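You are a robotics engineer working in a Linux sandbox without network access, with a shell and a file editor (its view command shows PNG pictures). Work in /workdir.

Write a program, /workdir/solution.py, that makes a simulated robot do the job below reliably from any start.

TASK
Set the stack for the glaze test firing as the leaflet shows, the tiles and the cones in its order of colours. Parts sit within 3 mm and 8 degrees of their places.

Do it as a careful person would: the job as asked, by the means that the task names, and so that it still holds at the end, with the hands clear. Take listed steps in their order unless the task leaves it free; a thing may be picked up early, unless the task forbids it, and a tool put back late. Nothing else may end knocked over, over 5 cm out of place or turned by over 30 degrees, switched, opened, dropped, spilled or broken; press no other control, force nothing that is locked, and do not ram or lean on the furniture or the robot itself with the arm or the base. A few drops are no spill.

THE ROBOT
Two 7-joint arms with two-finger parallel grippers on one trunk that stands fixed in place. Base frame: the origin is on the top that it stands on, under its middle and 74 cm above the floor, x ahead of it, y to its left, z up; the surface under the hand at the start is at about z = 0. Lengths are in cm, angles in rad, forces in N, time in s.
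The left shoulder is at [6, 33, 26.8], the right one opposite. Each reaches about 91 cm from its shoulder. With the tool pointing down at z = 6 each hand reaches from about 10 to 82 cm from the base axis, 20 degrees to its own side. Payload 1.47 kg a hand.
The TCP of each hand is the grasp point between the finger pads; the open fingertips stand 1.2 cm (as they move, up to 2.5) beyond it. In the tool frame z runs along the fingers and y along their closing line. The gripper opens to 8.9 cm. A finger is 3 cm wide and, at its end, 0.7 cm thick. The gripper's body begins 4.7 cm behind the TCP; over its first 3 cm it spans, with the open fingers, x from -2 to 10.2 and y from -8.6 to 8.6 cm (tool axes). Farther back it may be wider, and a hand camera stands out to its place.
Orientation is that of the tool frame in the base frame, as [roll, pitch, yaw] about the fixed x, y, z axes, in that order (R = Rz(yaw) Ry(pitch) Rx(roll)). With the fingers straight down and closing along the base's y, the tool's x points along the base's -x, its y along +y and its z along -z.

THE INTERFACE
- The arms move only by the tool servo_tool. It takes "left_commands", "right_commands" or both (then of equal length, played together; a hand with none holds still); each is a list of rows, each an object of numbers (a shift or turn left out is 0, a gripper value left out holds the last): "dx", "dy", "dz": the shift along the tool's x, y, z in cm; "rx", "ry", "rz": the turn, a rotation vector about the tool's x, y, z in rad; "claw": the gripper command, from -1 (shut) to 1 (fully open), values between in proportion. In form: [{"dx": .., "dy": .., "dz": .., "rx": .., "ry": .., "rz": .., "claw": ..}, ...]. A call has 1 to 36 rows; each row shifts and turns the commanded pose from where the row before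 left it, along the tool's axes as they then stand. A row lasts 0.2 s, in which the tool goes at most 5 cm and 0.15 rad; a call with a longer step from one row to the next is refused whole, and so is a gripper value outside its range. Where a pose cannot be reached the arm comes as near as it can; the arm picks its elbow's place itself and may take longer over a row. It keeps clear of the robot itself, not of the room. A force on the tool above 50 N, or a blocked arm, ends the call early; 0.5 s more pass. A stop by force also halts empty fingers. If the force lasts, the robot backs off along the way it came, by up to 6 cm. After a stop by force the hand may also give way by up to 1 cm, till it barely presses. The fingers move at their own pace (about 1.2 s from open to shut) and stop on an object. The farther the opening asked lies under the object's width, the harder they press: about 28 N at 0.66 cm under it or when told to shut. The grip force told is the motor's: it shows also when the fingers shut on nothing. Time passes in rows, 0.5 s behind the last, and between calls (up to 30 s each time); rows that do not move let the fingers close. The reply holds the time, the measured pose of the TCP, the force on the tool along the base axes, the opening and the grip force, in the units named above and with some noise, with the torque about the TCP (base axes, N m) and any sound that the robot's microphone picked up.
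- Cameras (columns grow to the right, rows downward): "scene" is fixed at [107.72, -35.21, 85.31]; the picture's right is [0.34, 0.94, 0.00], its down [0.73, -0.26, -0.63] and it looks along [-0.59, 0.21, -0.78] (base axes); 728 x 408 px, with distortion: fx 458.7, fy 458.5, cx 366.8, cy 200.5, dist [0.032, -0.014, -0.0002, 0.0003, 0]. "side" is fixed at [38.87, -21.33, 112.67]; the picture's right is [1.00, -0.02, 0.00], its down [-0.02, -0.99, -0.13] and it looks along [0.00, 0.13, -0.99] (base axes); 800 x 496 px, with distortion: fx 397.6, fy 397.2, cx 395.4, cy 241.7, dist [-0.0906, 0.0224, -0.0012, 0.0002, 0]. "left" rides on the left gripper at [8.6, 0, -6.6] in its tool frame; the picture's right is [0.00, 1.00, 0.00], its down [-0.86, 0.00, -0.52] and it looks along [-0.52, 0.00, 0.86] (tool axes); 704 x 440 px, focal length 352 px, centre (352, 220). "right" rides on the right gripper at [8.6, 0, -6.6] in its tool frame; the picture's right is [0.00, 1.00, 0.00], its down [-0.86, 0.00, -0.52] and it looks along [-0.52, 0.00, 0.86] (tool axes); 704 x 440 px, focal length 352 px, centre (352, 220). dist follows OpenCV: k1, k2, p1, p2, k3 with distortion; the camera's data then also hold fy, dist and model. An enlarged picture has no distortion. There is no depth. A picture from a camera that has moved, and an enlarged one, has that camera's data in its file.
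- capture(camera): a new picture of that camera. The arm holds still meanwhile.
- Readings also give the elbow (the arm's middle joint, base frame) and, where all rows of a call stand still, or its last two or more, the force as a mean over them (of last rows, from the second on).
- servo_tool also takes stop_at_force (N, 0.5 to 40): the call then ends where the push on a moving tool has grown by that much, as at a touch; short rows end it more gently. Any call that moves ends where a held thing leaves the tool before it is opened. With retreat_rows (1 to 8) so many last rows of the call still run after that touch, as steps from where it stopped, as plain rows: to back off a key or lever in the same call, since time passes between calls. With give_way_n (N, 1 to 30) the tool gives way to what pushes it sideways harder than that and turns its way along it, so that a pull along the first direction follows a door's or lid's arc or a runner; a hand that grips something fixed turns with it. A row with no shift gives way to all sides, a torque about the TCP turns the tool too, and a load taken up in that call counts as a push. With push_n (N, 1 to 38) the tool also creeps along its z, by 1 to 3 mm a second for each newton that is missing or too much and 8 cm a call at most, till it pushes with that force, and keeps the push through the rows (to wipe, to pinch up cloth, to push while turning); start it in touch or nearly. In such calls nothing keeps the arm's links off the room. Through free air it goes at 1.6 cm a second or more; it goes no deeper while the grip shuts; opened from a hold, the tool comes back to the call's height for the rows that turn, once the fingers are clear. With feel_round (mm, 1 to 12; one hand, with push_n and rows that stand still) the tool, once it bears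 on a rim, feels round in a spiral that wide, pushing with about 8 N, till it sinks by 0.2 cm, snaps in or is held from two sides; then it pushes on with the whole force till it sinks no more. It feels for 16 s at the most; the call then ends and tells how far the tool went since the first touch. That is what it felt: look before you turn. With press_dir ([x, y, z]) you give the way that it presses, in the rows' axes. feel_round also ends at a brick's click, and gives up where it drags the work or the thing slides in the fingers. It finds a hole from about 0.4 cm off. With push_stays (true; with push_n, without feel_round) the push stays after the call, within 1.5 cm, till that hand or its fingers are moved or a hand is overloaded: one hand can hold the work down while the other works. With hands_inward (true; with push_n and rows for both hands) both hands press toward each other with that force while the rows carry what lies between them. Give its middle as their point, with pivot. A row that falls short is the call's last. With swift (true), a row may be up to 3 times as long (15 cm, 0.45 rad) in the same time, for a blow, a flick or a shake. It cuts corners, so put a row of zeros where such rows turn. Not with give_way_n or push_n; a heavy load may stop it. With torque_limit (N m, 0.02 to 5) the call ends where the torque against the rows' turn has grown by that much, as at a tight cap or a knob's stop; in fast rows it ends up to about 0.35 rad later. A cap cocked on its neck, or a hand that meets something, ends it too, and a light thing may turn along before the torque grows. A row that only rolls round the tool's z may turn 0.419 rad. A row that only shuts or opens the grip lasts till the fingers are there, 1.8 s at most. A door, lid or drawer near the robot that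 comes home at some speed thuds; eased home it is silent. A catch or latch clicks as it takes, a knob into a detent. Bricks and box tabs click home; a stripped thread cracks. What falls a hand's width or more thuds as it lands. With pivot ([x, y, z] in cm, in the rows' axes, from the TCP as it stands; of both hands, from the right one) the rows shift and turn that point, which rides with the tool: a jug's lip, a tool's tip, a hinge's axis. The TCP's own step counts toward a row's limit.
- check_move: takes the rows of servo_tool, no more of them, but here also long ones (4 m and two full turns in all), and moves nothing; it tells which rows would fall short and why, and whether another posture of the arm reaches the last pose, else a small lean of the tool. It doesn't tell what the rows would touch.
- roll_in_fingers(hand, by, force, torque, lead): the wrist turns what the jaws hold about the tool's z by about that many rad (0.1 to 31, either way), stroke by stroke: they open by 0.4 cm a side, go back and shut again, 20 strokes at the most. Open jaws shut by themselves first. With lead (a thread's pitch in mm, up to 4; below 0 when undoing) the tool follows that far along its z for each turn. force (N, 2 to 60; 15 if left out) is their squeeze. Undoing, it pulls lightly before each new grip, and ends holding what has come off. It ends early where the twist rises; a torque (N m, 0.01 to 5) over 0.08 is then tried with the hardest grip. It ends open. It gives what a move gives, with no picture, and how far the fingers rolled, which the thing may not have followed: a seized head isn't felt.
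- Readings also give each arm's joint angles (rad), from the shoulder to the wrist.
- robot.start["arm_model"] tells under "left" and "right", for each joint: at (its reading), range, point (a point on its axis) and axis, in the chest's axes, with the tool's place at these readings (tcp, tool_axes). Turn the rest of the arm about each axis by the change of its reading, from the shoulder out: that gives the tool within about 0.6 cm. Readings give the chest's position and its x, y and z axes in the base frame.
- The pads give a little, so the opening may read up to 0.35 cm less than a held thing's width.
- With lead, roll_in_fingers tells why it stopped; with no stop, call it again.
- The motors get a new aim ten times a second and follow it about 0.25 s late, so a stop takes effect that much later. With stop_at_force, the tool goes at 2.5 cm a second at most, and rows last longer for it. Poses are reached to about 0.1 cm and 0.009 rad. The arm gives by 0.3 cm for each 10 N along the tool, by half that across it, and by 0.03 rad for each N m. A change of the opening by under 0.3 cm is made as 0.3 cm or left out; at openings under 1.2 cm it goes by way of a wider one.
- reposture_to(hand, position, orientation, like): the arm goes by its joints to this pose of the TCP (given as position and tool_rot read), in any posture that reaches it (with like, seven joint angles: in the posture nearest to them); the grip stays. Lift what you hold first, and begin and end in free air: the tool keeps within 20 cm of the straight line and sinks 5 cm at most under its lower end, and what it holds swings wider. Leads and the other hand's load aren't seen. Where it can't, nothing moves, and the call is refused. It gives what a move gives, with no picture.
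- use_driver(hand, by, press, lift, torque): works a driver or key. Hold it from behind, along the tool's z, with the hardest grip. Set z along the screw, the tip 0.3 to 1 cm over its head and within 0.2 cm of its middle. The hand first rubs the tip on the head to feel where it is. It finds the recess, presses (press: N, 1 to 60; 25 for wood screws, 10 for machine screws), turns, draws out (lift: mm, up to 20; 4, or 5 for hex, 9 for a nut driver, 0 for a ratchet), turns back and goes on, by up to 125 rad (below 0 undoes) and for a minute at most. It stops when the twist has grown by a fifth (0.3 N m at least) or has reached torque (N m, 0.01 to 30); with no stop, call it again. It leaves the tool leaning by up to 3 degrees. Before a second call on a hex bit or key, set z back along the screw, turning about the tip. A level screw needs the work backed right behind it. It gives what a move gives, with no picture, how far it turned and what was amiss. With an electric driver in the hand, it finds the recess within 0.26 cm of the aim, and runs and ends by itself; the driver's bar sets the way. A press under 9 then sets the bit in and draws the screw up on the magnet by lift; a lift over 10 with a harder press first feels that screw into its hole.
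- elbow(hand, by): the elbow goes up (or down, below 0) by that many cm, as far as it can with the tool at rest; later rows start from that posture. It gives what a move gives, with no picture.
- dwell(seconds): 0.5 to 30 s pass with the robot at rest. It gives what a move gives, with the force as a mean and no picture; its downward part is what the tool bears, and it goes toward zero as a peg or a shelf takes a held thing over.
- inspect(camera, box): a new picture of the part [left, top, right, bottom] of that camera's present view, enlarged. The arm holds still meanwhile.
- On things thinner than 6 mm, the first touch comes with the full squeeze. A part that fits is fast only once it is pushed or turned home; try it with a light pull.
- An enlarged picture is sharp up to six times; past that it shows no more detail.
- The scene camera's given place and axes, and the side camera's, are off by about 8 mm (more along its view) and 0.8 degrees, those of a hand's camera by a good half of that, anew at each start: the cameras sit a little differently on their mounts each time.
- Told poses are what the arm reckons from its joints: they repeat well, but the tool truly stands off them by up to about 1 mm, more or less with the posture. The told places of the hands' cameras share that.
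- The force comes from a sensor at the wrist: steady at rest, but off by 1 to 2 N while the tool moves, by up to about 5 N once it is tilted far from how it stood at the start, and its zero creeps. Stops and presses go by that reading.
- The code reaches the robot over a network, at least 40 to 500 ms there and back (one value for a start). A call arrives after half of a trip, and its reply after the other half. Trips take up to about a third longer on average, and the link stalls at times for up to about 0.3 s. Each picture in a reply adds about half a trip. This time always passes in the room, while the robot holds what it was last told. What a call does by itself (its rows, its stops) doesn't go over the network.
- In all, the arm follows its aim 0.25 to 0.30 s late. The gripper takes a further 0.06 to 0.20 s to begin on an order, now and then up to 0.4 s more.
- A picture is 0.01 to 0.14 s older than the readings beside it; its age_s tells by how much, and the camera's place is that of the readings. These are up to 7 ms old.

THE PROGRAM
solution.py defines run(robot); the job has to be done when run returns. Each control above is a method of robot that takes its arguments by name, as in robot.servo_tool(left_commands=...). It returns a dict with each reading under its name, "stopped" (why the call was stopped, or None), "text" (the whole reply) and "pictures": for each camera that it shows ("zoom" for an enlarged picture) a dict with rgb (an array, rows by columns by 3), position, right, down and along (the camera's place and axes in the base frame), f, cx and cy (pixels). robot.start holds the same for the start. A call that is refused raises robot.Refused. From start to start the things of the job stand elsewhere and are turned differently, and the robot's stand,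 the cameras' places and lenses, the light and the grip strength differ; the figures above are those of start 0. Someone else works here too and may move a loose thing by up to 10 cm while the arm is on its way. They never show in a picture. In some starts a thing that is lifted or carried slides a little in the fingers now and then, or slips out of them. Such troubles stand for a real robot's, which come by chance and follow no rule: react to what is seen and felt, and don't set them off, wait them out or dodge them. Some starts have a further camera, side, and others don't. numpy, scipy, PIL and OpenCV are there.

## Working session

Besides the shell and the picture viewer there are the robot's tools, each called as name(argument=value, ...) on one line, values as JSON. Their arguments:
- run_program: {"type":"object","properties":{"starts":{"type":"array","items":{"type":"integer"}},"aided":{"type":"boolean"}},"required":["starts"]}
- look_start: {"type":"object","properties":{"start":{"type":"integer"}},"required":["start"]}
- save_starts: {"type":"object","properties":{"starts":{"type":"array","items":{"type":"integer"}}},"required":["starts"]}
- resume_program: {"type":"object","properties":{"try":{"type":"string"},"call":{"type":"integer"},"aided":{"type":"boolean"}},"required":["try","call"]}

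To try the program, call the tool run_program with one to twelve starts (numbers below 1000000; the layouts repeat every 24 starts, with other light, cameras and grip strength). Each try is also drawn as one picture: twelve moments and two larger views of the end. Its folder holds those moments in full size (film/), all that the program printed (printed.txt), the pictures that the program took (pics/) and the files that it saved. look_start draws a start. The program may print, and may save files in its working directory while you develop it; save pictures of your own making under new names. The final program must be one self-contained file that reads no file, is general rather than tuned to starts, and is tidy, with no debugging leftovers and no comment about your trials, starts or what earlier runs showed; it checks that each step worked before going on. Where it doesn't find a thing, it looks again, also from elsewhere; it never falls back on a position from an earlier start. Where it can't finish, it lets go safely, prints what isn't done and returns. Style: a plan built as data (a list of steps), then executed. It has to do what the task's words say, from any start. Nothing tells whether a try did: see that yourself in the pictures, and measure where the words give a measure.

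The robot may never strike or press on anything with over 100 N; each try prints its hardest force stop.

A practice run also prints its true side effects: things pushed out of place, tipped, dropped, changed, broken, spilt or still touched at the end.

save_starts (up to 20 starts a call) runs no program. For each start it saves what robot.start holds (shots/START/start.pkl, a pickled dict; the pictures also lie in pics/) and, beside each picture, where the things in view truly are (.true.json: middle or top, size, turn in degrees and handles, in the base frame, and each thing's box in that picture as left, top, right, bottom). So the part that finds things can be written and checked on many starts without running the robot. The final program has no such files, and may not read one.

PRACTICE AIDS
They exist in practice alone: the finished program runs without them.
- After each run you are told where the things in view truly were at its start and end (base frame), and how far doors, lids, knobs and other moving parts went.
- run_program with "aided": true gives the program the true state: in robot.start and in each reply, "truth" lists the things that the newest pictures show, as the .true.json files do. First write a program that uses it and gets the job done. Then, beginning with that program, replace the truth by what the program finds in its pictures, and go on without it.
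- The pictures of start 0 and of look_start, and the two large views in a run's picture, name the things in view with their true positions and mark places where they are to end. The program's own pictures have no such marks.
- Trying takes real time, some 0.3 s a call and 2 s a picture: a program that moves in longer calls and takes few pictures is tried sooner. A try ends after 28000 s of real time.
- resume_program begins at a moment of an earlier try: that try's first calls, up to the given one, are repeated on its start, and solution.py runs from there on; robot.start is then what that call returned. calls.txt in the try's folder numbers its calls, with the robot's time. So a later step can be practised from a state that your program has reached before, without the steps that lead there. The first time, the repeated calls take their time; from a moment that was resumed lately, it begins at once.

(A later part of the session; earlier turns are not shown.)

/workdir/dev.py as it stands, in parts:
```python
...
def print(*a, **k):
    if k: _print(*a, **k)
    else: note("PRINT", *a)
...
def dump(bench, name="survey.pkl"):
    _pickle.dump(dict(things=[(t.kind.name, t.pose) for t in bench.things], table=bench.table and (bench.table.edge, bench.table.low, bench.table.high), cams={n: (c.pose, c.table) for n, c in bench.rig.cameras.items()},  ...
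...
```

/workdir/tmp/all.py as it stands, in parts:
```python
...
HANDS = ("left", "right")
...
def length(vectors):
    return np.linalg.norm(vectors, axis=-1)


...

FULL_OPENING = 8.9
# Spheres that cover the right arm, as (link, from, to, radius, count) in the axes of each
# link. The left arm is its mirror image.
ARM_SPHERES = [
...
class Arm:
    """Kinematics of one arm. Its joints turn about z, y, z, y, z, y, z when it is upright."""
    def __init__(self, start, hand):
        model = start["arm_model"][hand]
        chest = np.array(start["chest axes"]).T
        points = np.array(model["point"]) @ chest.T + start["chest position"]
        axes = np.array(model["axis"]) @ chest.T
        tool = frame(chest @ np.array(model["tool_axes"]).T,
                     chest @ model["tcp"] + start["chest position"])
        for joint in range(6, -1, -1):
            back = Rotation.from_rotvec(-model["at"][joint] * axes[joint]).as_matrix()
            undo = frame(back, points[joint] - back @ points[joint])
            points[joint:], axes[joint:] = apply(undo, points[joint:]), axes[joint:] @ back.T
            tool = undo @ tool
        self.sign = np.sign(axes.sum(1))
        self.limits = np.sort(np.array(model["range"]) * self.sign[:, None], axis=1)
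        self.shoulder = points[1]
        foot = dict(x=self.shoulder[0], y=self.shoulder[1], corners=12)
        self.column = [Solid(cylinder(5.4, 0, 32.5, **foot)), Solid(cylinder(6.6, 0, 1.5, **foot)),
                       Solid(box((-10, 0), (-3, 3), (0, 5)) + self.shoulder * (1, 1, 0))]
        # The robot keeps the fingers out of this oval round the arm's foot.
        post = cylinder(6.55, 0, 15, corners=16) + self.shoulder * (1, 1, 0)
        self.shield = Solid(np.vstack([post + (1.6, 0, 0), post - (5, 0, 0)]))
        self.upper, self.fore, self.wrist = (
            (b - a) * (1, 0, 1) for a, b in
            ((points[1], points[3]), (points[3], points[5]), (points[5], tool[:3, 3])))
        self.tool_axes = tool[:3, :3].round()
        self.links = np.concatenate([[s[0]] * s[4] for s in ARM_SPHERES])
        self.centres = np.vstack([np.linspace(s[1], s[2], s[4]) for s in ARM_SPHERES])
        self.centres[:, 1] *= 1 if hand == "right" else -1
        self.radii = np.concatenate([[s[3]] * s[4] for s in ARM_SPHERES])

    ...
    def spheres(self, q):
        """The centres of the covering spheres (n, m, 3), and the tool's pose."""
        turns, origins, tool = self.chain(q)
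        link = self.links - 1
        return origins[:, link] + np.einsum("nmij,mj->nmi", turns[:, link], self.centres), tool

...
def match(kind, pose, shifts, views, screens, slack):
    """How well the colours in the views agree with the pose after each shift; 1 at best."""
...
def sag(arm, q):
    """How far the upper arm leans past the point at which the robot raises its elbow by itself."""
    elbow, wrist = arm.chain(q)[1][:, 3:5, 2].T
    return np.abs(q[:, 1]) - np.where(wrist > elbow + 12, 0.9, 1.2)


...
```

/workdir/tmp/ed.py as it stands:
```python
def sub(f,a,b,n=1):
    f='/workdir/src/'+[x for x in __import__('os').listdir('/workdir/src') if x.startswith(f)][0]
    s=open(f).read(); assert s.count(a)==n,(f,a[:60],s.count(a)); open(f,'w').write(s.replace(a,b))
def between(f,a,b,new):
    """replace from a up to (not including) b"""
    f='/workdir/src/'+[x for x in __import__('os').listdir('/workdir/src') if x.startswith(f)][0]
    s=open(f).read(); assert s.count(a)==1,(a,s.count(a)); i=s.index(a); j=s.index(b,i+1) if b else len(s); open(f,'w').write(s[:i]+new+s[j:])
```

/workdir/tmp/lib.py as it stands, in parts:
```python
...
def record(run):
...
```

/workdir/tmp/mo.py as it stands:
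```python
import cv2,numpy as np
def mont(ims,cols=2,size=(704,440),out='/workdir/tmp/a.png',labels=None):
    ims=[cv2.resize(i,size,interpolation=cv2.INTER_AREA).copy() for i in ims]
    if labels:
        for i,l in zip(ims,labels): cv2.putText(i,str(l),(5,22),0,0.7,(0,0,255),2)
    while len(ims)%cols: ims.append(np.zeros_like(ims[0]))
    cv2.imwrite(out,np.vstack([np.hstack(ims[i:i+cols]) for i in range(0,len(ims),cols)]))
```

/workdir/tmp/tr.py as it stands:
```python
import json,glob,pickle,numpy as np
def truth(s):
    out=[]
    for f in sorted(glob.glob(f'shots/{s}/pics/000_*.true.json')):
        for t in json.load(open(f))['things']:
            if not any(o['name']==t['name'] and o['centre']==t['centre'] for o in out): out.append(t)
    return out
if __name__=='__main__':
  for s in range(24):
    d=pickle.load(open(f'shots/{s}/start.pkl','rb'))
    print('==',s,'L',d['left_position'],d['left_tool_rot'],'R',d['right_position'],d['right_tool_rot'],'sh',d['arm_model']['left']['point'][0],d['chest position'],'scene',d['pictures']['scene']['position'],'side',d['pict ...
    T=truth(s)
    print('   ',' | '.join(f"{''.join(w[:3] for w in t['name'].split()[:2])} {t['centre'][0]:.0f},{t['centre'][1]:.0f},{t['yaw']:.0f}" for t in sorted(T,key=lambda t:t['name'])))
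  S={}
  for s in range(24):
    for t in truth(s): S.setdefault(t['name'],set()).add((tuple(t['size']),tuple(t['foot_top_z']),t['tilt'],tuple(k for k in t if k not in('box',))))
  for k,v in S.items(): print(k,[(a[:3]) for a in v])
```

```bash
cd /workdir/tmp && cat > t112.py <<'E'
from lib import *
import os
for d in sorted(glob.glob('/workdir/runs/0[012]*_start*')):
    run=os.path.basename(d)
    if not os.path.exists(d+'/rec.pkl'): continue
    rec=record(run)
    if not rec or 'arm_model' not in rec[0][3]: continue
    last=dict(rec[0][3]); st=rec[0][3]
    arms={h:Arm(st,h) for h in HANDS}
    for n,name,k,r in rec[1:]:
        if isinstance(r,str): continue
        if name=='reposture_to' and r.get('stopped') and 'like' in k:
            h=k['hand']; s=arms[h].sign
            q0=np.array(last[h+'_joint angles'])*s; q1=np.array(r[h+'_joint angles'])*s; like=np.array(k['like'])*s
            D=like-q0; sh=(q1-q0)@D/(D@D)
            print(run,n,h,'share',round(sh,2),'off',(q1-q0-sh*D).round(2),'D',D.round(1),r['stopped'][22:75])
        last.update(r)
E
python t112.py | cut -c1-230
```

```text
008_start21 7 left share 0.0 off [ 0.08 -0.02 -0.06  0.01 -0.03  0.02  0.02] D [-0.  -0.5  0.1  0.2  0.3  0.3 -0.4] he arm was blocked (forearm on something outside); th
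019_start18 131 right share 0.87 off [-0.02 -0.05 -0.06 -0.    0.08 -0.04 -0.02] D [-0.5  0.   0.  -0.1 -0.   0.   0.2] the held thing left the tool; the commanded pose is n
022_start26 155 right share 0.97 off [-0.   -0.02 -0.    0.    0.01 -0.02  0.  ] D [-1.5  0.1 -0.2  0.  -0.2 -0.1 -1.9] the held thing left the tool; the commanded pose is n
022_start26 300 left share 0.07 off [ 0.    0.01  0.   -0.   -0.01 -0.01  0.  ] D [-0.3 -0.   0.2 -0.6 -0.1 -0.1 -0.6] he held thing left the tool; the commanded pose is no
022_start28 389 right share 0.56 off [-0.03 -0.03  0.04  0.   -0.02 -0.01 -0.01] D [ 0.2  0.4  0.3  0.   0.2  0.1 -0.6] the held thing left the tool; the commanded pose is n
022_start28 413 left share 0.06 off [ 0.04 -0.08  0.02  0.14 -0.03 -0.17  0.  ] D [ 1.   0.4 -0.1  0.  -1.1  0.3  1.5] he held thing left the tool; the commanded pose is no
022_start29 247 left share 0.09 off [ 0.   -0.   -0.   -0.    0.    0.   -0.01] D [ 0.8  0.2  0.5 -0.6  0.1  0.3  0.7] he held thing left the tool; the commanded pose is no
024_start33 120 right share 0.46 off [-0.06  0.06  0.02  0.02 -0.04 -0.03  0.02] D [-0.3  0.9 -0.9 -0.2  0.6 -0.1 -1. ] the held thing left the tool; the commanded pose is n
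025_start51 192 left share 0.94 off [ 0.01 -0.02  0.01 -0.   -0.02 -0.03  0.02] D [ 1.  -0.1  0.1 -0.4 -0.1  0.1 -0.5] he held thing left the tool; the commanded pose is no
025_start58 475 right share 0.93 off [ 0.01  0.03 -0.03 -0.01  0.04  0.02 -0.02] D [ 0.4 -0.2 -0.1 -0.8  0.1  0.   0.7] the held thing left the tool; the commanded pose is n
026_start62 208 left share -0.04 off [ 0.41 -0.44 -0.66  0.18  1.69 -0.36 -1.02] D [ 1.2 -0.2 -1.7  0.4 -0.6 -1.8  1.4] he arm was blocked (forearm on something outside); th
027_start95 266 left share 0.03 off [ 0.02 -0.   -0.02  0.    0.02  0.    0.01] D [-0.5 -1.3  0.4  0.8 -0.   0.4  2.2] he arm was blocked; the commanded pose is now the mea
027_start95 267 left share -0.01 off [-0.02  0.    0.01 -0.01 -0.01 -0.01 -0.  ] D [-0.8 -1.3  0.7  0.8  0.2  0.5  3.7] the arm was blocked (hand on the other arm); the comm
```

```bash
cd /workdir/tmp && cat > t113.py <<'E'
from lib import *
import os
rows=[]
for d in sorted(glob.glob('/workdir/runs/0[12]*_start*')):
    run=os.path.basename(d)
    if not os.path.exists(d+'/rec.pkl') or int(run[:3])<15: continue
    rec=record(run)
    if not rec: continue
    last=dict(rec[0][3]); st=rec[0][3]
    arms={h:Arm(st,h) for h in HANDS}
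    for n,name,k,r in rec[1:]:
        if name=='reposture_to':
            h=k['hand']; a=arms[h]; s=a.sign
            q0=np.array(last[h+'_joint angles'])*s; like=np.array(k['like'])*s
            if isinstance(r,str): rows.append(dict(run=run,n=n,h=h,q0=q0,like=like,ref=r)); continue
            q1=np.array(r[h+'_joint angles'])*s
            c=a.spheres(np.array([like,q1]))[0]; disp=length(c[0]-c[1])[a.links<7].max()
            rows.append(dict(run=run,n=n,h=h,q0=q0,like=like,q1=q1,dt=r['t']-last['t'],stop=r.get('stopped'),disp=disp,ref=None,sag=sag(a,like[None])[0],text=r['text'][-300:]))
        if not isinstance(r,str): last.update(r)
pickle.dump(rows,open('repos.pkl','wb'))
for nm,f in (('++',lambda r:r['q0'][5]>0 and r['like'][5]>0),('+-',lambda r:r['q0'][5]>0>r['like'][5]),('-+',lambda r:r['q0'][5]<0<r['like'][5]),('--',lambda r:r['q0'][5]<0 and r['like'][5]<0)):
    R=[r for r in rows if f(r)]; ok=[r for r in R if not r['ref'] and not (r['stop'] and 'left the tool' in r['stop'])]
    d=np.array([r['disp'] for r in ok]); print(nm,len(R),'refused',sum(bool(r['ref']) for r in R),[(t,(d>t).sum()) for t in (1,2,3,4,6,10)])
ok=[r for r in rows if not r['ref'] and not (r['stop'] and 'left the tool' in r['stop'])]
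for r in sorted(ok,key=lambda r:-r['disp'])[:45]:
    if r['sag']<0: print(r['run'],r['n'],r['h'][0],round(r['disp'],1),'q0',r['q0'].round(1),'like',r['like'].round(2),'got',r['q1'].round(2),(r['stop'] or '')[22:50])
E
python t113.py | sed 's/  */ /g' | cut -c1-220; sed -n '/^def stations/,$p' ../src/55_grips.py
```

```text
++ 13168 refused 182 [(1, 4136), (2, 844), (3, 165), (4, 63), (6, 46), (10, 28)]
+- 21 refused 0 [(1, 3), (2, 1), (3, 1), (4, 1), (6, 1), (10, 1)]
-+ 27 refused 1 [(1, 8), (2, 2), (3, 1), (4, 0), (6, 0), (10, 0)]
-- 72 refused 8 [(1, 7), (2, 2), (3, 1), (4, 1), (6, 1), (10, 1)]
027_start95 267 l 37.6 q0 [-0.4 0.2 -0.8 2. 0. 0.8 -2.4] like [-1.15 -1.15 -0.11 2.79 0.22 1.31 1.38] got [-0.41 0.22 -0.78 2. 0. 0.78 -2.39] the arm was blocked (hand on
027_start95 266 l 36.3 q0 [-0.4 0.2 -0.8 2. -0. 0.8 -2.4] like [-0.9 -1.07 -0.39 2.8 -0.04 1.19 -0.2 ] got [-0.4 0.2 -0.79 2.02 0.01 0.79 -2.36] he arm was blocked; the comm
015_start2 226 r 29.2 q0 [ 0.6 -0.8 0.2 1.2 -0.5 1.9 -1.1] like [-0.64 -0.19 0.07 1.72 -1.64 2.11 -1.47] got [-0.37 1.05 -2.5 0.77 -2.77 -1.46 0.74] 
028_start95 328 l 26.4 q0 [ 1. -0.6 -2.1 2.3 -0.8 -0.6 -1.5] like [ 1.36 -0.77 -2.51 2.32 -0.65 -1.19 -1.81] got [-0.45 0.97 -0.92 2.2 -0.33 -1.65 -0.83] 
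026_start62 208 l 26.2 q0 [-1.1 0.2 1. 1.9 -0.2 1. 1.1] like [ 0.09 -0.05 -0.66 2.34 -0.78 -0.84 2.51] got [-0.74 -0.28 0.41 2.08 1.53 0.71 0.04] he arm was blocked (forearm 
016_start3 267 l 22.0 q0 [ 0.5 0.5 -1.6 1.5 0.4 1.5 0.6] like [ 1.2 1.14 -2.05 2.5 -1.79 0.46 -1.26] got [-1.3 -0.5 0.76 2.55 -1.97 1.16 -1.5 ] 
021_start37 45 l 10.6 q0 [-0.4 0.5 -1.5 0.8 0.6 2.2 -2.2] like [-0.93 0.72 -0.77 0.11 -0.6 1.71 -1.82] got [-0.74 0.45 -0.52 0.61 -0.98 1.61 -1.62] 
024_start28 21 l 9.5 q0 [-0.8 0.2 0.9 0.3 -0.3 1.7 1.8] like [-0.83 0.81 0.09 0.09 -0.81 1.85 1.74] got [-0.92 0.49 0.16 0.66 -0.78 1.67 1.91] 
028_start91 40 l 9.3 q0 [ 0.2 0.3 -1.6 1.6 -0.5 2.4 -1. ] like [ 0.17 0.87 -1.73 1.31 -0.65 1.92 -0.87] got [ 0.13 0.54 -1.29 1.26 -1. 2.16 -0.68] 
028_start105 142 l 9.1 q0 [-0.6 0.6 0.6 1. -0.2 1.7 -1.7] like [-0.97 0.58 0.45 0.12 -1. 2.04 -2.01] got [-1.04 0.3 0.13 0.64 -0.58 1.82 -1.91] 
025_start54 12 r 7.6 q0 [ 0.6 -0.1 -0.9 0.5 -0.1 1.5 0.7] like [ 0.96 0.61 -0.28 0.19 0.35 2.61 1.95] got [0.92 0.37 0.02 0.63 0.1 2.4 1.97] 
018_start18 19 r 7.4 q0 [ 2.7 -0.6 -0.9 1.3 -0.7 2. 1.2] like [ 2.78 -0.84 -0.76 1.55 -0.89 1.96 1.38] got [ 2.49 -0.65 -0.77 1.59 -0.66 1.77 1.23] 
028_start106 231 l 7.3 q0 [-0.9 0.6 0.3 0.5 -0.1 1.2 -0.3] like [-0.74 0.63 0.41 0.19 -0.08 1.32 -0.53] got [-0.72 0.39 0.07 0.61 0.26 1.13 -0.61] 
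def stations(kind, pose, grip, space_for):
    """The stations at which an arm can meet a part with that grip, the cheapest first.

    space_for(width, load, also) gives the arm's space without the part, plus the things in also.
    """
    if lies_low(kind, pose) and not grip.wedge:
        return []
    grips = [grip._replace(tool=turn @ grip.tool) for turn in symmetries(kind)]
    empty, loaded, opening = map(np.array, zip(*(ways(kind, pose, g) for g in grips)))
    bare = space_for(opening[0], None, [Thing(kind, pose)])
    full = space_for(grip.width, Thing(kind, inverse(grip.tool)), [])
    arm = bare.arm
    rooms = [space.hand_room(way.reshape(-1, 4, 4)).reshape(way.shape[:2]) for space, way in (
        (bare, empty), (full, loaded[:, -3:]), (space_for(grip.width, None, []), loaded[:, :-3]))]
    hand_room = np.hstack(rooms).min(1)
    usable = np.flatnonzero((hand_room > TIGHT_ROOM) & (rooms[0][:, -1] > 1) & (rooms[1][:, -1] > 1))
    index, q = arm.postures(empty[usable, 0], max(32, 200 // len(grips)))
    if not len(index):
        return []
    blind, screens = np.zeros(len(grips)), Screens(full.solids)
    marks = apply(pose, 0.9 * kind.corners[::len(kind.corners) // 16 + 1] + (0, 0, 0.3))
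    for n in usable[np.unique(index)] if kind is not TOP_SHELF else ():
        blind[n] = np.mean([screens.hide(eye[:3, 3], marks) for eye in empty[n, 1::2] @ HAND_CAMERA])
    index, room = usable[index], bare.arm_room(q)
    index, q, room = index[room > 0], q[room > 0], room[room > 0]
    slack, ends, swing = arm.room_in_joints(q), [], 0
    for way, space in ((empty, bare), (loaded, full)):
        end = q
        for n in range(1, way.shape[1] if len(q) else 0):
            end = arm.follow(end, way[index, n])
            missed = np.maximum(*gap(arm.tool(end), way[index, n])) > 0.02
            slack = np.minimum(slack, arm.room_in_joints(end) - missed)
            room = np.minimum(room, space.arm_room(end))
        ends.append(end)
        swing = swing + np.abs(end - q).max(1)
    cost = (grip.cost + 3 * swing + 25 * (0.4 - slack).clip(0) + 1.5 * (4 - room).clip(0)
            + 8 * (0.7 - hand_room[index]).clip(0) + 25 * blind[index] + 15 * sag(arm, q).clip(0))
    bend = np.abs([end[:, 5] for end in ends]).min(0)
    cost += 20 * (BENT_WRIST + 0.1 - bend).clip(0) + 4 * (q[:, 5] < 0) * (kind is not TOP_SHELF)
    good = np.flatnonzero((slack > 0.1) & (room > 0))
    return [Station(cost[n], grips[index[n]], empty[index[n]], loaded[index[n]], opening[0],
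                    q[n], ends[0][n], ends[1][n]) for n in good[np.argsort(cost[good])][:150]]
```

```bash
cd /workdir/tmp && cat > t114.py <<'E'
import pickle,numpy as np
np.set_printoptions(precision=2,suppress=True,linewidth=200)
rows=pickle.load(open('repos.pkl','rb'))
ok=[r for r in rows if not r['ref'] and not r['stop']]
L=np.array([r['like'] for r in ok]); D=np.array([r['disp'] for r in ok]); S=np.array([r['sag'] for r in ok])
def tab(name,x,edges,m=None):
    m=np.ones(len(x),bool) if m is None else m
    print(name)
    for a,b in zip(edges,edges[1:]):
        k=m&(x>=a)&(x<b)
        if k.any(): print(f'  {a:5.2f}..{b:5.2f} n={k.sum():5d} med {np.median(D[k]):.1f} >3:{(D[k]>3).sum():3d} >4:{(D[k]>4).sum():3d} >6:{(D[k]>6).sum():3d} >15:{(D[k]>15).sum()}')
tab('sag',S,[-2,-.6,-.4,-.3,-.2,-.1,0,.1,.2,.4,2])
tab('q4',L[:,3],[-.1,.2,.3,.4,.5,.6,.8,1.2,2,2.6,2.8,3.2],S<0)
tab('q6',L[:,5],[-2,-.3,0,.3,.4,.5,.7,1,2,2.6,2.8,3.2],(S<0)&(L[:,3]>.5))
m=(S<0)&(L[:,3]>.5)&(L[:,5]>0)&(D>3.8)
for i in np.flatnonzero(m):
    r=ok[i]; print(r['run'],r['n'],r['h'][0],round(r['disp'],1),'sag',round(r['sag'],2),'like',r['like'],'d',(r['q1']-r['like']))
E
python t114.py | sed 's/  */ /g'
```

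```text
sag
 -2.00..-0.60 n= 4685 med 0.3 >3: 4 >4: 2 >6: 2 >15:1
 -0.60..-0.40 n= 2204 med 0.5 >3: 3 >4: 1 >6: 1 >15:1
 -0.40..-0.30 n= 1172 med 0.7 >3: 6 >4: 1 >6: 1 >15:0
 -0.30..-0.20 n= 1564 med 0.9 >3: 21 >4: 4 >6: 3 >15:0
 -0.20..-0.10 n= 1773 med 1.0 >3: 28 >4: 2 >6: 1 >15:0
 -0.10.. 0.00 n= 1031 med 1.0 >3: 30 >4: 6 >6: 4 >15:1
 0.00.. 0.10 n= 280 med 0.9 >3: 25 >4: 8 >6: 6 >15:3
 0.10.. 0.20 n= 200 med 1.4 >3: 26 >4: 22 >6: 16 >15:6
 0.20.. 0.40 n= 175 med 1.3 >3: 21 >4: 15 >6: 10 >15:4
 0.40.. 2.00 n= 1 med 14.3 >3: 1 >4: 1 >6: 1 >15:0
q4
 -0.10.. 0.20 n= 8 med 7.4 >3: 5 >4: 5 >6: 5 >15:0
 0.20.. 0.30 n= 8 med 0.8 >3: 2 >4: 2 >6: 1 >15:0
 0.30.. 0.40 n= 14 med 0.9 >3: 0 >4: 0 >6: 0 >15:0
 0.40.. 0.50 n= 21 med 0.7 >3: 0 >4: 0 >6: 0 >15:0
 0.50.. 0.60 n= 46 med 0.6 >3: 0 >4: 0 >6: 0 >15:0
 0.60.. 0.80 n= 203 med 0.4 >3: 0 >4: 0 >6: 0 >15:0
 0.80.. 1.20 n= 1105 med 0.4 >3: 1 >4: 0 >6: 0 >15:0
 1.20.. 2.00 n= 5689 med 0.6 >3: 13 >4: 7 >6: 4 >15:1
 2.00.. 2.60 n= 4485 med 0.7 >3: 46 >4: 2 >6: 2 >15:2
 2.60.. 2.80 n= 722 med 0.7 >3: 20 >4: 0 >6: 0 >15:0
 2.80.. 3.20 n= 128 med 0.8 >3: 5 >4: 0 >6: 0 >15:0
q6
 -2.00..-0.30 n= 76 med 0.4 >3: 1 >4: 1 >6: 1 >15:1
 -0.30.. 0.00 n= 7 med 0.6 >3: 0 >4: 0 >6: 0 >15:0
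 0.00.. 0.30 n= 8 med 0.2 >3: 0 >4: 0 >6: 0 >15:0
 0.30.. 0.40 n= 47 med 0.3 >3: 0 >4: 0 >6: 0 >15:0
 0.40.. 0.50 n= 53 med 0.3 >3: 1 >4: 1 >6: 1 >15:1
 0.50.. 0.70 n= 150 med 0.3 >3: 0 >4: 0 >6: 0 >15:0
 0.70.. 1.00 n= 1003 med 0.3 >3: 1 >4: 0 >6: 0 >15:0
 1.00.. 2.00 n=10016 med 0.6 >3: 71 >4: 3 >6: 2 >15:0
 2.00.. 2.60 n= 986 med 0.6 >3: 11 >4: 4 >6: 2 >15:1
 2.60.. 2.80 n= 32 med 0.7 >3: 0 >4: 0 >6: 0 >15:0
015_start2 226 r 29.2 sag -1.01 like [-0.64 -0.19 0.07 1.72 -1.64 2.11 -1.47] d [ 0.27 1.23 -2.58 -0.95 -1.12 -3.56 2.21]
016_start3 267 l 22.0 sag -0.06 like [ 1.2 1.14 -2.05 2.5 -1.79 0.46 -1.26] d [-2.5 -1.64 2.81 0.05 -0.18 0.69 -0.24]
018_start14 402 r 3.9 sag -0.17 like [-0.67 0.73 2.19 1.28 -0.33 1.93 2.3 ] d [-0.13 -0.11 -0.05 0.01 0.13 -0.04 -0.11]
018_start18 18 r 4.1 sag -0.23 like [ 2.88 -0.67 -0.82 1.24 -0.86 2.06 1.28] d [-0.18 0.11 -0.04 0.02 0.16 -0.1 -0.09]
018_start18 19 r 7.4 sag -0.06 like [ 2.78 -0.84 -0.76 1.55 -0.89 1.96 1.38] d [-0.3 0.18 -0.01 0.04 0.23 -0.19 -0.16]
019_start10 11 r 4.2 sag -0.1 like [-0.68 0.8 2.19 1.25 -0.81 1.96 1.39] d [-0.13 -0.12 -0.09 0.02 0.17 -0.1 -0.09]
028_start91 40 l 9.3 sag -0.03 like [ 0.17 0.87 -1.73 1.31 -0.65 1.92 -0.87] d [-0.05 -0.33 0.44 -0.05 -0.34 0.23 0.19]
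029_start123 11 r 4.6 sag -0.07 like [ 0.26 -0.83 -0.89 1.55 -0.2 2.05 -1.38] d [-0.15 0.13 -0.03 0.01 0.1 -0.02 -0.14]
029_start130 167 l 6.7 sag -1.19 like [ 0.19 0.01 -1.26 1.97 -0.09 2.36 -0.71] d [-0.98 -0.01 0.99 -0. 0. 0. 0.01]
```

```bash
cd /workdir/tmp && cat > t115.py <<'E'
import pickle,numpy as np,re,collections
np.set_printoptions(precision=2,suppress=True,linewidth=200)
rows=[r for r in pickle.load(open('repos.pkl','rb')) if int(r['run'][:3])>=27]
print(len(rows),len({r['run'] for r in rows}))
logs={}
def step(run,n):
    if run not in logs: logs[run]=[(int(re.match(r'\[(\d+)',l).group(1)),' '.join(l.split()[3:6])) for l in open(f'/workdir/runs/{run}/log.txt') if re.match(r'\[\d+ \S+ \S+ (STEP|NUDGE|CHECK|DONE| put| handover)',l)]
    return ([s for m,s in logs[run] if m<n] or ['survey'])[-1]
for nm,f in (('sag',lambda r:r.get('sag',-1)>0),('q4',lambda r:r['like'][3]<.35),('q6',lambda r:r['like'][5]<.3)):
    R=[r for r in rows if f(r)]; print(nm,len(R))
    for r in R: print('  ',r['run'][4:],r['n'],r['h'][0],step(r['run'],r['n']),'|',round(r.get('sag',0),2),r['like'][[1,3,5]],round(r.get('disp',-1),1))
E
python t115.py | sed 's/  */ /g' | cut -c1-100 | awk '{printf "%s ;", $0} NR%2==0{print ""}'; cat kin.py
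```

```text
4274 36 ;sag 36 ;
 start62 284 l handover [ 51.527 | 0.2 [ 1.4 1.68 -0.69] 0.2 ; start69 53 r STEP setter right | 0.27 [-1.47 2.91 1.58] 1.9 ;
 start69 242 r STEP extension right | 0.04 [1.24 2.87 1.39] 0.1 ; start69 250 r put right 2 | 0.09 [1.29 2.91 1.67] 0.3 ;
 start69 251 r put right 2 | 0.05 [1.25 2.23 1.66] 0.8 ; start74 438 r STEP pink cone | 0.02 [-1.22 2.78 1.41] 2.4 ;
 start75 312 r STEP plaque right | 0.08 [-1.28 2.78 1.57] 1.5 ; start79 71 l put left 16 | 0.03 [-1.23 2.68 1.5 ] 3.4 ;
 start79 187 l STEP extension left | 0.01 [-1.21 2.78 1.71] 0.8 ; start80 337 r STEP pink cone | 0.23 [1.43 1.28 1.02] 1.5 ;
 start89 342 r STEP yellow cone | 0.06 [-1.26 2.84 1.65] 3.6 ; start95 129 r STEP prop right | 0.04 [1.24 2.71 1.65] 0.4 ;
 start95 451 r STEP pink cone | 0.01 [1.21 2.82 1.19] 0.9 ; start103 68 l put left 16 | 0.03 [-1.23 2.68 1.5 ] 3.5 ;
 start103 189 l STEP extension left | 0.01 [-1.21 2.78 1.72] 0.4 ; start103 320 r STEP plaque right | 0.01 [1.21 2.68 1.34] 0.6 ;
 start105 316 r put right 69 | 0.02 [1.22 2.62 0.85] 0.6 ; start110 173 r STEP prop right | 0.04 [1.24 2.71 1.46] 1.0 ;
 start117 47 r STEP setter right | 0.27 [-1.47 2.91 1.58] 1.9 ; start117 235 r STEP extension right | 0.04 [1.24 2.87 1.39] 0.1 ;
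 start119 174 r STEP prop right | 0.06 [1.26 2.71 1.66] 0.8 ; start119 407 r STEP pink cone | 0.01 [1.21 2.82 1.2 ] 0.7 ;
 start95 160 r STEP prop right | 0.06 [-1.26 2.71 1.66] 1.2 ; start95 437 r STEP pink cone | 0.0 [-1.2 2.82 1.18] 1.3 ;
 start121 330 r STEP plaque right | 0.06 [-1.26 2.82 1.55] 0.7 ; start121 473 l STEP cup left | 0.02 [1.22 2.71 1.62] 0.5 ;
 start122 189 l STEP extension left | 0.03 [-1.23 2.72 1.59] 2.1 ; start123 304 r STEP plaque right | 0.05 [1.25 2.78 1.55] 0.8 ;
 start124 344 r STEP pink cone | 0.34 [-1.54 2.86 1.93] 3.9 ; start124 352 r put right 18 | 0.16 [-1.36 2.69 1.98] 2.7 ;
 start125 43 l STEP setter left | 0.05 [-1.25 2.73 1.44] 2.1 ; start125 450 r STEP grey cone | 0.02 [1.22 2.69 1.71] 0.2 ;
 start126 251 l STEP extension left | 0.03 [-1.23 2.75 1.41] 2.7 ; start127 63 l put left 16 | 0.04 [-1.24 2.69 1.51] 3.5 ;
 start127 183 l STEP extension left | 0.01 [-1.21 2.78 1.71] 1.0 ; start127 316 r STEP plaque right | 0.01 [1.21 2.67 1.34] 0.5 ;
q4 8 ; start89 37 l STEP setter right | -0.5 [0.4 0.16 2.57] 0.3 ;
 start105 142 l put right 1 | -0.32 [0.58 0.12 2.04] 9.1 ; start106 222 l STEP extension right | -0.2 [0.7 0.25 1.36] 4.7 ;
 start106 231 l put right 2 | -0.27 [0.63 0.19 1.32] 7.3 ; start121 10 r survey | -0.57 [0.33 0.34 2.69] 0.3 ;
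 start129 251 l DONE extension 3 | -0.34 [0.56 0.23 1.51] 0.6 ; start129 252 l DONE extension 3 | -0.14 [0.76 0.35 0.9 ] 2.6 ;
 start130 234 l STEP extension right | -0.35 [0.55 0.23 1.68] 1.5 ;q6 37 ;
 start62 276 l STEP top shelf | -0.43 [ 0.77 1.87 -0.21] 0.6 ; start62 284 l handover [ 51.527 | 0.2 [ 1.4 1.68 -0.69] 0.2 ;
 start62 285 l handover [ 51.527 | -0.5 [ 0.7 2.15 -0.95] 0.4 ; start62 299 l put right 4 | -1.02 [ 0.18 2.42 -0.8 ] 0.1 ;
 start86 259 l STEP top shelf | -0.43 [ 0.77 1.86 -0.21] 0.6 ; start86 266 l STEP top shelf | 0 [ 0.62 1.92 -1.04] -1 ;
 start86 267 l handover [ 54.377 | -0.07 [ 1.13 1.71 -0.99] 0.2 ; start86 268 l handover [ 54.377 | -0.94 [ 0.26 2.27 -1.02] 0.2 ;
 start86 283 l put right 3 | -0.9 [ 0.3 2.19 -0.74] 0.4 ; start95 326 r STEP top shelf | -0.36 [ 0.84 1.52 -1. ] 0.8 ;
 start95 334 r handover [ 54.452 | -0.49 [ 0.71 1.84 -1.09] 1.4 ; start95 337 r handover [ 49.48 | -0.66 [ 0.54 2.22 -1.09] 0.3 ;
 start105 269 l STEP top shelf | -0.65 [0.55 1.86 0.23] 0.3 ; start110 258 l STEP top shelf | -0.43 [ 0.77 1.86 -0.21] 0.4 ;
 start110 267 l handover [ 64.032 | -0.18 [ 1.02 1.57 -0.69] 0.7 ; start110 267 l handover [ 64.032 | 0 [ 0.63 1.6 -1.01] -1 ;
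 start110 267 l handover [ 64.032 | 0 [ 0.71 1.5 -0.84] -1 ; start110 268 l handover [ 64.032 | -0.3 [ 0.9 1.5 -0.96] 0.7 ;
 start110 269 l handover [ 64.032 | -0.57 [ 0.63 1.6 -1.01] 0.4 ; start110 283 l put right 5 | -1.01 [ 0.19 1.56 -1.52] 0.1 ;
 start119 320 l handover [ 63.792 | -1.13 [-0.07 2.56 -0.51] 0.4 ; start119 321 l handover [ 63.792 | -0.66 [ 0.54 2.46 -1.17] 0.4 ;
 start119 329 l handover [ 46.17 | -0.65 [ 0.55 2.25 -0.66] 0.7 ; start119 344 l put right 10 | -0.67 [ 0.53 2.77 -1.1 ] 2.0 ;
 start119 346 l put right 10 | -0.73 [ 0.47 2.07 -0.51] 0.1 ; start95 326 l handover [ 55.835 | -0.59 [-0.61 2.29 -0.49] 0.3 ;
 start95 326 l handover [ 55.835 | 0 [-0.77 2.32 -1.19] -1 ; start95 327 l handover [ 55.835 | -0.61 [-0.59 2.28 -0.62] 0.5 ;
 start95 328 l handover [ 55.835 | -0.43 [-0.77 2.32 -1.19] 26.4 ; start95 335 l handover [ 51.566 | -1.02 [ 0.18 2.22 -0.77] 0.2 ;
 start95 349 l put right 12 | -0.46 [-0.74 2.64 -0.45] 1.0 ; start124 299 r STEP plaque right | -0.32 [-0.88 2.59 -0.53] 0.3 ;
 start124 300 r STEP plaque right | -0.4 [-0.8 2.64 -1.1 ] 0.5 ; start124 308 r put right 10 | -0.39 [-0.81 2.47 -1.23] 0.5 ;
 start124 309 r put right 10 | -0.44 [-0.76 2.42 -1.07] 0.5 ; start128 363 r STEP pink cone | -0.1 [1.1 1.23 0.07] 0.5 ;
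 start129 262 l STEP top shelf | -0.66 [0.54 1.86 0.21] 0.1 ;"""Whole job, kinematics only: prints arm-arm gaps at stations and troubles."""
from lib import *
import lib,os
QUIET=True
lib.note=lambda *a: None if QUIET else print(*a)
def setq(rig,h,q):
    rig.readings[h+'_joint angles']=q*rig.arms[h].sign; rig.tools[h]=rig.aims[h]=rig.arms[h].tool(q)
def gaps(rig,h,Q):
    a,o=rig.arms[h],rig.arms[other_hand(h)]
    return (length(a.spheres(np.array(Q))[0][:,:,None]-o.spheres(rig.posture(other_hand(h))[None])[0][0])-a.radii[:,None]-o.radii).min()
def simulate(s,seed=0,cases=None):
    b=layout(s); rig=b.rig; b.random=np.random.default_rng(seed); log=[]; stat=dict(moves=0,time=0.,ways=0,waycpu=0.)
    def swing(h,q):
        g=gaps(rig,h,np.linspace(rig.posture(h),q,8))
        if g<1.5: log.append(f'swing gap {g:.1f}')
        stat['moves']+=1; stat['time']+=1.2+np.abs(q-rig.posture(h)).max()/0.85
        setq(rig,h,q)
    rig.swing=rig.slew=swing
    rig.view=lambda *a: copy.copy(b.first_views['left'])
    def jaws(h,w): rig.readings[h+'_width']=w
    rig.jaws=jaws
    mw=b.make_way
    def make_way(h,pts):
        if cases is not None: cases.append(dict(s=s,hand=h,points=pts,q={k:rig.posture(k) for k in HANDS},w={k:rig.width(k) for k in HANDS},things=[(t.kind.name,t.pose) for t in b.things+rig.carried()]))
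        t=time.time(); r=mw(h,pts); stat['waycpu']+=time.time()-t; return r
    b.make_way=make_way
    plan=make_plan([TILES[c] for c in('blue','green','red')],[CONES[c] for c in('yellow','pink','grey')])
    job=Job(b,plan); H=job.handler
    def at_station(h,st,what):
        g=gaps(rig,h,[st.posture,st.empty_posture,st.loaded_posture])
        if g<4: log.append(f'{what} gap {g:.1f}')
    def look_round(things,sides):
        yaws = yaw_of(things[0].pose) + np.pi / 4 + np.arange(sides) * 2 * np.pi / sides
        n=len(list(filter(None,(b.look_at(things,(24,36),yaw=y) for y in yaws))))
        if n<2: log.append(f'{n} of {sides} views of {things[-1].kind.name}')
        return {t:Support(1.,100) for t in things}
    H.gauge.look_round=look_round; H.gauge.measure=lambda *a: Support(1.,100)
    def pick(th,leg):
        jaws(leg.hand,leg.station.opening); b.go(leg); at_station(leg.hand,leg.station,'pick '+th.kind.name)
        setq(rig,leg.hand,leg.station.loaded_posture); jaws(leg.hand,leg.station.grip.width)
        b.things.remove(th); th.pose,th.place=inverse(leg.station.grip.tool),None; rig.loads[leg.hand]=th
    def put(leg,place):
        h,st=leg.hand,leg.station; th=rig.loads[h]; b.go(leg)
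        if th.kind is TOP_SHELF:
            setq(rig,h,st.loaded_posture); look_round([place.base,*rig.carried([h])],3); b.clear_for(h,st)
        at_station(h,st,'put '+th.kind.name)
        th.pose=place.pose; th.place=place if place.base else None; rig.loads[h]=None; b.things.append(th)
        setq(rig,h,st.empty_posture); jaws(h,st.opening)
    def hand_over(leg,st):
        g,t=leg.hand,other_hand(leg.hand); sh=rig.loads[g]; b.go(leg); at_station(g,leg.station,'give'); setq(rig,g,leg.station.posture)
        look_round(rig.carried([g]),2); jaws(t,st.opening+1); b.travel(t,[st.empty_posture]); setq(rig,t,st.posture); jaws(t,st.grip.width)
        sh.pose=inverse(st.grip.tool); rig.loads[g],rig.loads[t]=None,sh; setq(rig,g,leg.station.empty_posture); jaws(g,leg.station.opening+1); log.append('handover')
    H.pick,H.put,H.hand_over=pick,put,hand_over
    H.check_hold=lambda h:None; H.withdraw=lambda h:None
    lib.print=lambda *a,**k: log.append(' '.join(map(str,a)))
    t=time.time()
    try:
        for step in plan: job.do(step)
    except Stuck as e: log.append(f'STUCK {e}')
    del lib.print
    print(s,seed,f"cpu {time.time()-t:.0f} way {stat['waycpu']:.0f} moves {stat['moves']} t {stat['time']:.0f}",log,flush=True)
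if __name__=='__main__':
    seed=int(os.environ.get('SEED',0))
    for s in map(int,sys.argv[1:]):
        cases=[]; simulate(s,seed,cases)
        if os.environ.get('KEEP'): pickle.dump(cases,open(f'/workdir/tmp/lay/cases{s}.pkl','wb'))
```

```bash
cd /workdir/tmp && python - <<'E'
import pickle,collections,re
rows=pickle.load(open('repos.pkl','rb'))
print(collections.Counter((re.sub(r'[\d.]+','#',r['ref'])[:260],r['like'][5]<0) for r in rows if r['ref']).most_common(8))
E
grep -l "handover" ../runs/02[5-9]*/log.txt | sed 's/.*start//; s/\/.*//' | awk '{print $1%24}' | sort -n | uniq -c | tr '\n' ';'; cat par.sh; sed -n 1,200p ../src/55_grips.py | sed -n '1,75p'
```

```text
[(('it found no way there; nothing moved', np.False_), 183), (('it found no way there; nothing moved', np.True_), 8)]
      3 2;      3 3;      4 7;      1 13;      4 14;      1 15;      3 18;      4 19;      3 21;      4 23;par () 
{ 
    ( python $1 0 1 2 3 4 5 6 7 8 9 10 11 > tmp/o1.txt 2>&1 & python $1 12 13 14 15 16 17 18 19 20 21 23 > tmp/o2.txt 2>&1;
    wait );
    cat tmp/o1.txt tmp/o2.txt
}
# ------------------------------------------------------------------- grips and approaches

PLAY = 1.4              # the jaws open this much wider than the part
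STAND_OFF = 7.0         # a look from close by is taken this far back along the fingers
SHELF_LEAN = 0.44       # a low shelf is raised to this lean before it leaves its rest
# How far the jaws are tilted to get under a low shelf, how far they then reach over its
# edge, and the cost of that.
WEDGES = [(0.72, 2.7, 0), (0.84, 2.5, 2), (0.96, 2.25, 8)]

# tool is the tool's pose in the part's axes while the part is carried. Jaws that come askew
# turn the part by up to that angle as they shut, so it has to be set down and taken anew.
Grip = namedtuple("Grip", "tool width cost wedge bite askew", defaults=[0, 0, 0])
# A way of meeting a part at a pose. grip is the grip, turned by one of the part's symmetries;
# empty and loaded are the tool's poses from the part outward; the postures are those at the
# part and at the ends of these ways.
Station = namedtuple("Station", "cost grip empty loaded opening posture empty_posture loaded_posture")


def shelf_grips():
    """Grips on the top shelf's edges: square ones that start as a wedge, and level ones."""
    for side, half, offsets in ((0, 10.25, (0, 2.6, 5.2)), (np.pi / 2, 8, (0, 2.3, 4.5, 7))):
        offsets = {sign * offset for offset in offsets for sign in (1, -1)}
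        styles = [(0, *wedge) for wedge in WEDGES]
        styles += [(skew, 0, 3.4, 3 * abs(skew)) for skew in (-0.7, 0, 0.7)]
        for offset, roll, (skew, wedge, bite, cost) in itertools.product(
                offsets, (np.pi / 2, -np.pi / 2), styles):
            axes = pointing(side + skew - roll, 0, roll)
            edge = spin(2, side) @ (-half, offset, 0.45)
            tool = frame(axes, edge + axes[:, 2] * (bite - fingertip_reach(0.9)))
            yield Grip(tool, 0.9, cost + 0.7 * abs(offset), wedge, bite)


@functools.cache
def grips_of(kind):
    """The ways to hold a part, the plainest first.

    Tilted jaws take it with the pads' lower corners, or with the upper ones so as to stay short of it.
    """
    grips = list(shelf_grips()) if kind is TOP_SHELF else []
    for hold, tilt in itertools.product(kind.holds, np.radians(np.arange(-75, 46, 15))):
        for yaw in (0, np.pi) if kind.turns in (1, 3) else (0,):
            axes = pointing(yaw, tilt)
            pad = (0.8 * np.sign(tilt), 0, fingertip_reach(hold.width) - (0.8 if tilt else 1.0))
            cost = hold.cost + 5 * abs(tilt) + 3 * tilt ** 2
            grips.append(Grip(frame(axes, hold.point - axes @ pad), hold.width, cost))
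            if kind in (SETTER, PLAQUE):
                turns = (-0.6, 0.6) * bool(not hold.cost and 0.4 < abs(tilt) < 0.8)
            else:
                turns = (-0.35, 0.35) * bool(kind.turns == 3 and tilt < -0.9)
            grips += [grips[-1]._replace(cost=cost + 60, askew=turn) for turn in turns]
            if not kind.turns and 0.4 < abs(tilt) < 0.8:
                short = hold.point - axes @ np.multiply(pad, (-1, 1, 1))
                grips.append(Grip(frame(axes, short), hold.width, cost + 20))
    return sorted(grips, key=lambda grip: grip.cost)


def fallen_grips(thing):
    """Grips across and along a part that lies on its side. Those near its top end can stand it up.

    A cone's sloping faces tend to slip out of the pads; these hold it well where they reach below it.
    """
    kind, pose, grips = thing.kind, thing.pose, []
    heading = np.arctan2(pose[1, 2], pose[0, 2])
    side = np.array([-np.sin(heading), np.cos(heading), 0]) @ pose[:3, :3]
    depth, top = (kind.corners @ np.cross(side, (0, 0, 1))).max() - 0.18, kind.patches[0][1][:, 2].max()
    across, ends = np.ptp(kind.corners @ side), [(np.pi / 2, kind.height)]
    bites = [(1.1, 1.1, 0), (1.05, depth, 30)] if kind.turns == 3 else [(across, depth, 0)]
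    styles = [(0, width, below, lean, max(top - 1.1, 0.45 + 3 * np.cos(lean)), cost)
              for width, below, cost in bites for lean in np.radians((45, 35, 25, 15))]
    styles += [(turn, width, depth, lean, kind.middle[2], 5 + 5 * abs(lean) + 5 * turn)
               for turn, width in ends + [(0, across)] * (kind.turns != 3)
               for lean in np.radians((0, -20, 20, -40, 40))]
    for (turn, width, below, lean, height, cost), way in itertools.product(styles, (1, -1)):
        inset = min(below / (abs(np.sin(lean)) + np.cos(lean)), 0.9)
        axes = pointing(heading + turn + (way > 0) * np.pi, way * lean)
```

```bash
cd /workdir && cp -r src /tmp/src_v1 && grep -n "BENT_WRIST\|\[5\]\|, 5\]" src/*.py && cd tmp && python - <<'E'
from ed import *
sub('20','''        self.shoulder = points[1]
''','''        self.limits[[3, 5], 0] = STRAIGHT_ELBOW, 0
        self.shoulder = points[1]
''')
sub('20','''FULL_OPENING = 8.9
''','''FULL_OPENING = 8.9
STRAIGHT_ELBOW = 0.2
''')
E
export OMP_NUM_THREADS=1; (timeout 570 python kin.py 14 21 2 3 13 > k1.txt 2>&1 &  timeout 570 python kin.py 23 7 18 19 15 > k2.txt 2>&1; wait); cat k1.txt k2.txt | cut -c1-300
```

```text
src/20_arm.py:95:            ((points[1], points[3]), (points[3], points[5]), (points[5], tool[:3, 3])))
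src/20_arm.py:110:        tcp = wrist + turns[5] @ self.wrist
src/50_space.py:7:BENT_WRIST = 0.3        # the robot finds no way to a wrist that is straighter than this
src/50_space.py:110:        good = (starts[:, 5] * ends[:, 5] > 0) | (self.load is None)
src/50_space.py:139:              & (np.outer(q[:, 5], [1, *np.sign(ends[:, 5])]).max(1) > BENT_WRIST)]
src/50_space.py:189:        if self.load and start[5] * goal[5] < 0:
src/50_space.py:257:    return (arm.room_in_joints(q) > 0.25) & (sag(arm, q) < 0) & (q[:, 5] > BENT_WRIST)
src/50_space.py:264:            + 5 * (a[..., 5] * b[..., 5] < 0))
src/55_grips.py:169:    bend = np.abs([end[:, 5] for end in ends]).min(0)
src/55_grips.py:170:    cost += 20 * (BENT_WRIST + 0.1 - bend).clip(0) + 4 * (q[:, 5] < 0) * (kind is not TOP_SHELF)
src/75_planner.py:67:            costs[np.outer(starts[:, 5], stops[:, 5]) < 0] = np.inf
src/75_planner.py:158:                 for s in self.stations(goal, hand, grip) if s.loaded_posture[5] * begin[5] > 0]
14 0 cpu 89 way 23 moves 91 t 226 ['handover']
21 0 cpu 112 way 13 moves 102 t 232 ['handover', 'handover']
2 0 cpu 89 way 13 moves 80 t 203 ['handover']
3 0 cpu 91 way 10 moves 95 t 238 ['1 of 2 views of top shelf', 'handover']
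13 0 cpu 108 way 29 moves 102 t 243 ['handover']
23 0 cpu 98 way 14 moves 87 t 221 ['0 of 2 views of top shelf', 'handover', 'handover']
7 0 cpu 107 way 17 moves 91 t 224 ['handover']
18 0 cpu 92 way 22 moves 95 t 234 ['handover']
19 0 cpu 87 way 20 moves 88 t 219 ['handover']
15 0 cpu 72 way 6 moves 74 t 200 ['handover']
```

```bash
cd /workdir/tmp && python - <<'E'
import pickle,numpy as np
rows=pickle.load(open('repos.pkl','rb'))
x=np.array([r['like'][5] for r in rows]); y=np.array([r['q0'][5] for r in rows]); ref=np.array([bool(r['ref']) for r in rows])
for a,b in zip([0,.1,.2,.3,.4,.5,.7,1,2,2.6],[.1,.2,.3,.4,.5,.7,1,2,2.6,4]):
    k=(x>=a)&(x<b); j=(y>=a)&(y<b); print(a,b,'to',k.sum(),ref[k].sum(),'from',j.sum(),ref[j].sum())
E
sed -n 160,175p ../src/55_grips.py
```

```text
0 0.1 to 1 0 from 0 0
0.1 0.2 to 1 0 from 3 0
0.2 0.3 to 6 0 from 2 0
0.3 0.4 to 47 0 from 39 0
0.4 0.5 to 53 0 from 52 7
0.5 0.7 to 156 1 from 154 2
0.7 1 to 1021 12 from 1005 3
1 2 to 10618 152 from 10682 150
2 2.6 to 1247 17 from 1203 18
2.6 4 to 45 1 from 49 2
        for n in range(1, way.shape[1] if len(q) else 0):
            end = arm.follow(end, way[index, n])
            missed = np.maximum(*gap(arm.tool(end), way[index, n])) > 0.02
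            slack = np.minimum(slack, arm.room_in_joints(end) - missed)
            room = np.minimum(room, space.arm_room(end))
        ends.append(end)
        swing = swing + np.abs(end - q).max(1)
    cost = (grip.cost + 3 * swing + 25 * (0.4 - slack).clip(0) + 1.5 * (4 - room).clip(0)
            + 8 * (0.7 - hand_room[index]).clip(0) + 25 * blind[index] + 15 * sag(arm, q).clip(0))
    bend = np.abs([end[:, 5] for end in ends]).min(0)
    cost += 20 * (BENT_WRIST + 0.1 - bend).clip(0) + 4 * (q[:, 5] < 0) * (kind is not TOP_SHELF)
    good = np.flatnonzero((slack > 0.1) & (room > 0))
    return [Station(cost[n], grips[index[n]], empty[index[n]], loaded[index[n]], opening[0],
                    q[n], ends[0][n], ends[1][n]) for n in good[np.argsort(cost[good])][:150]]
```

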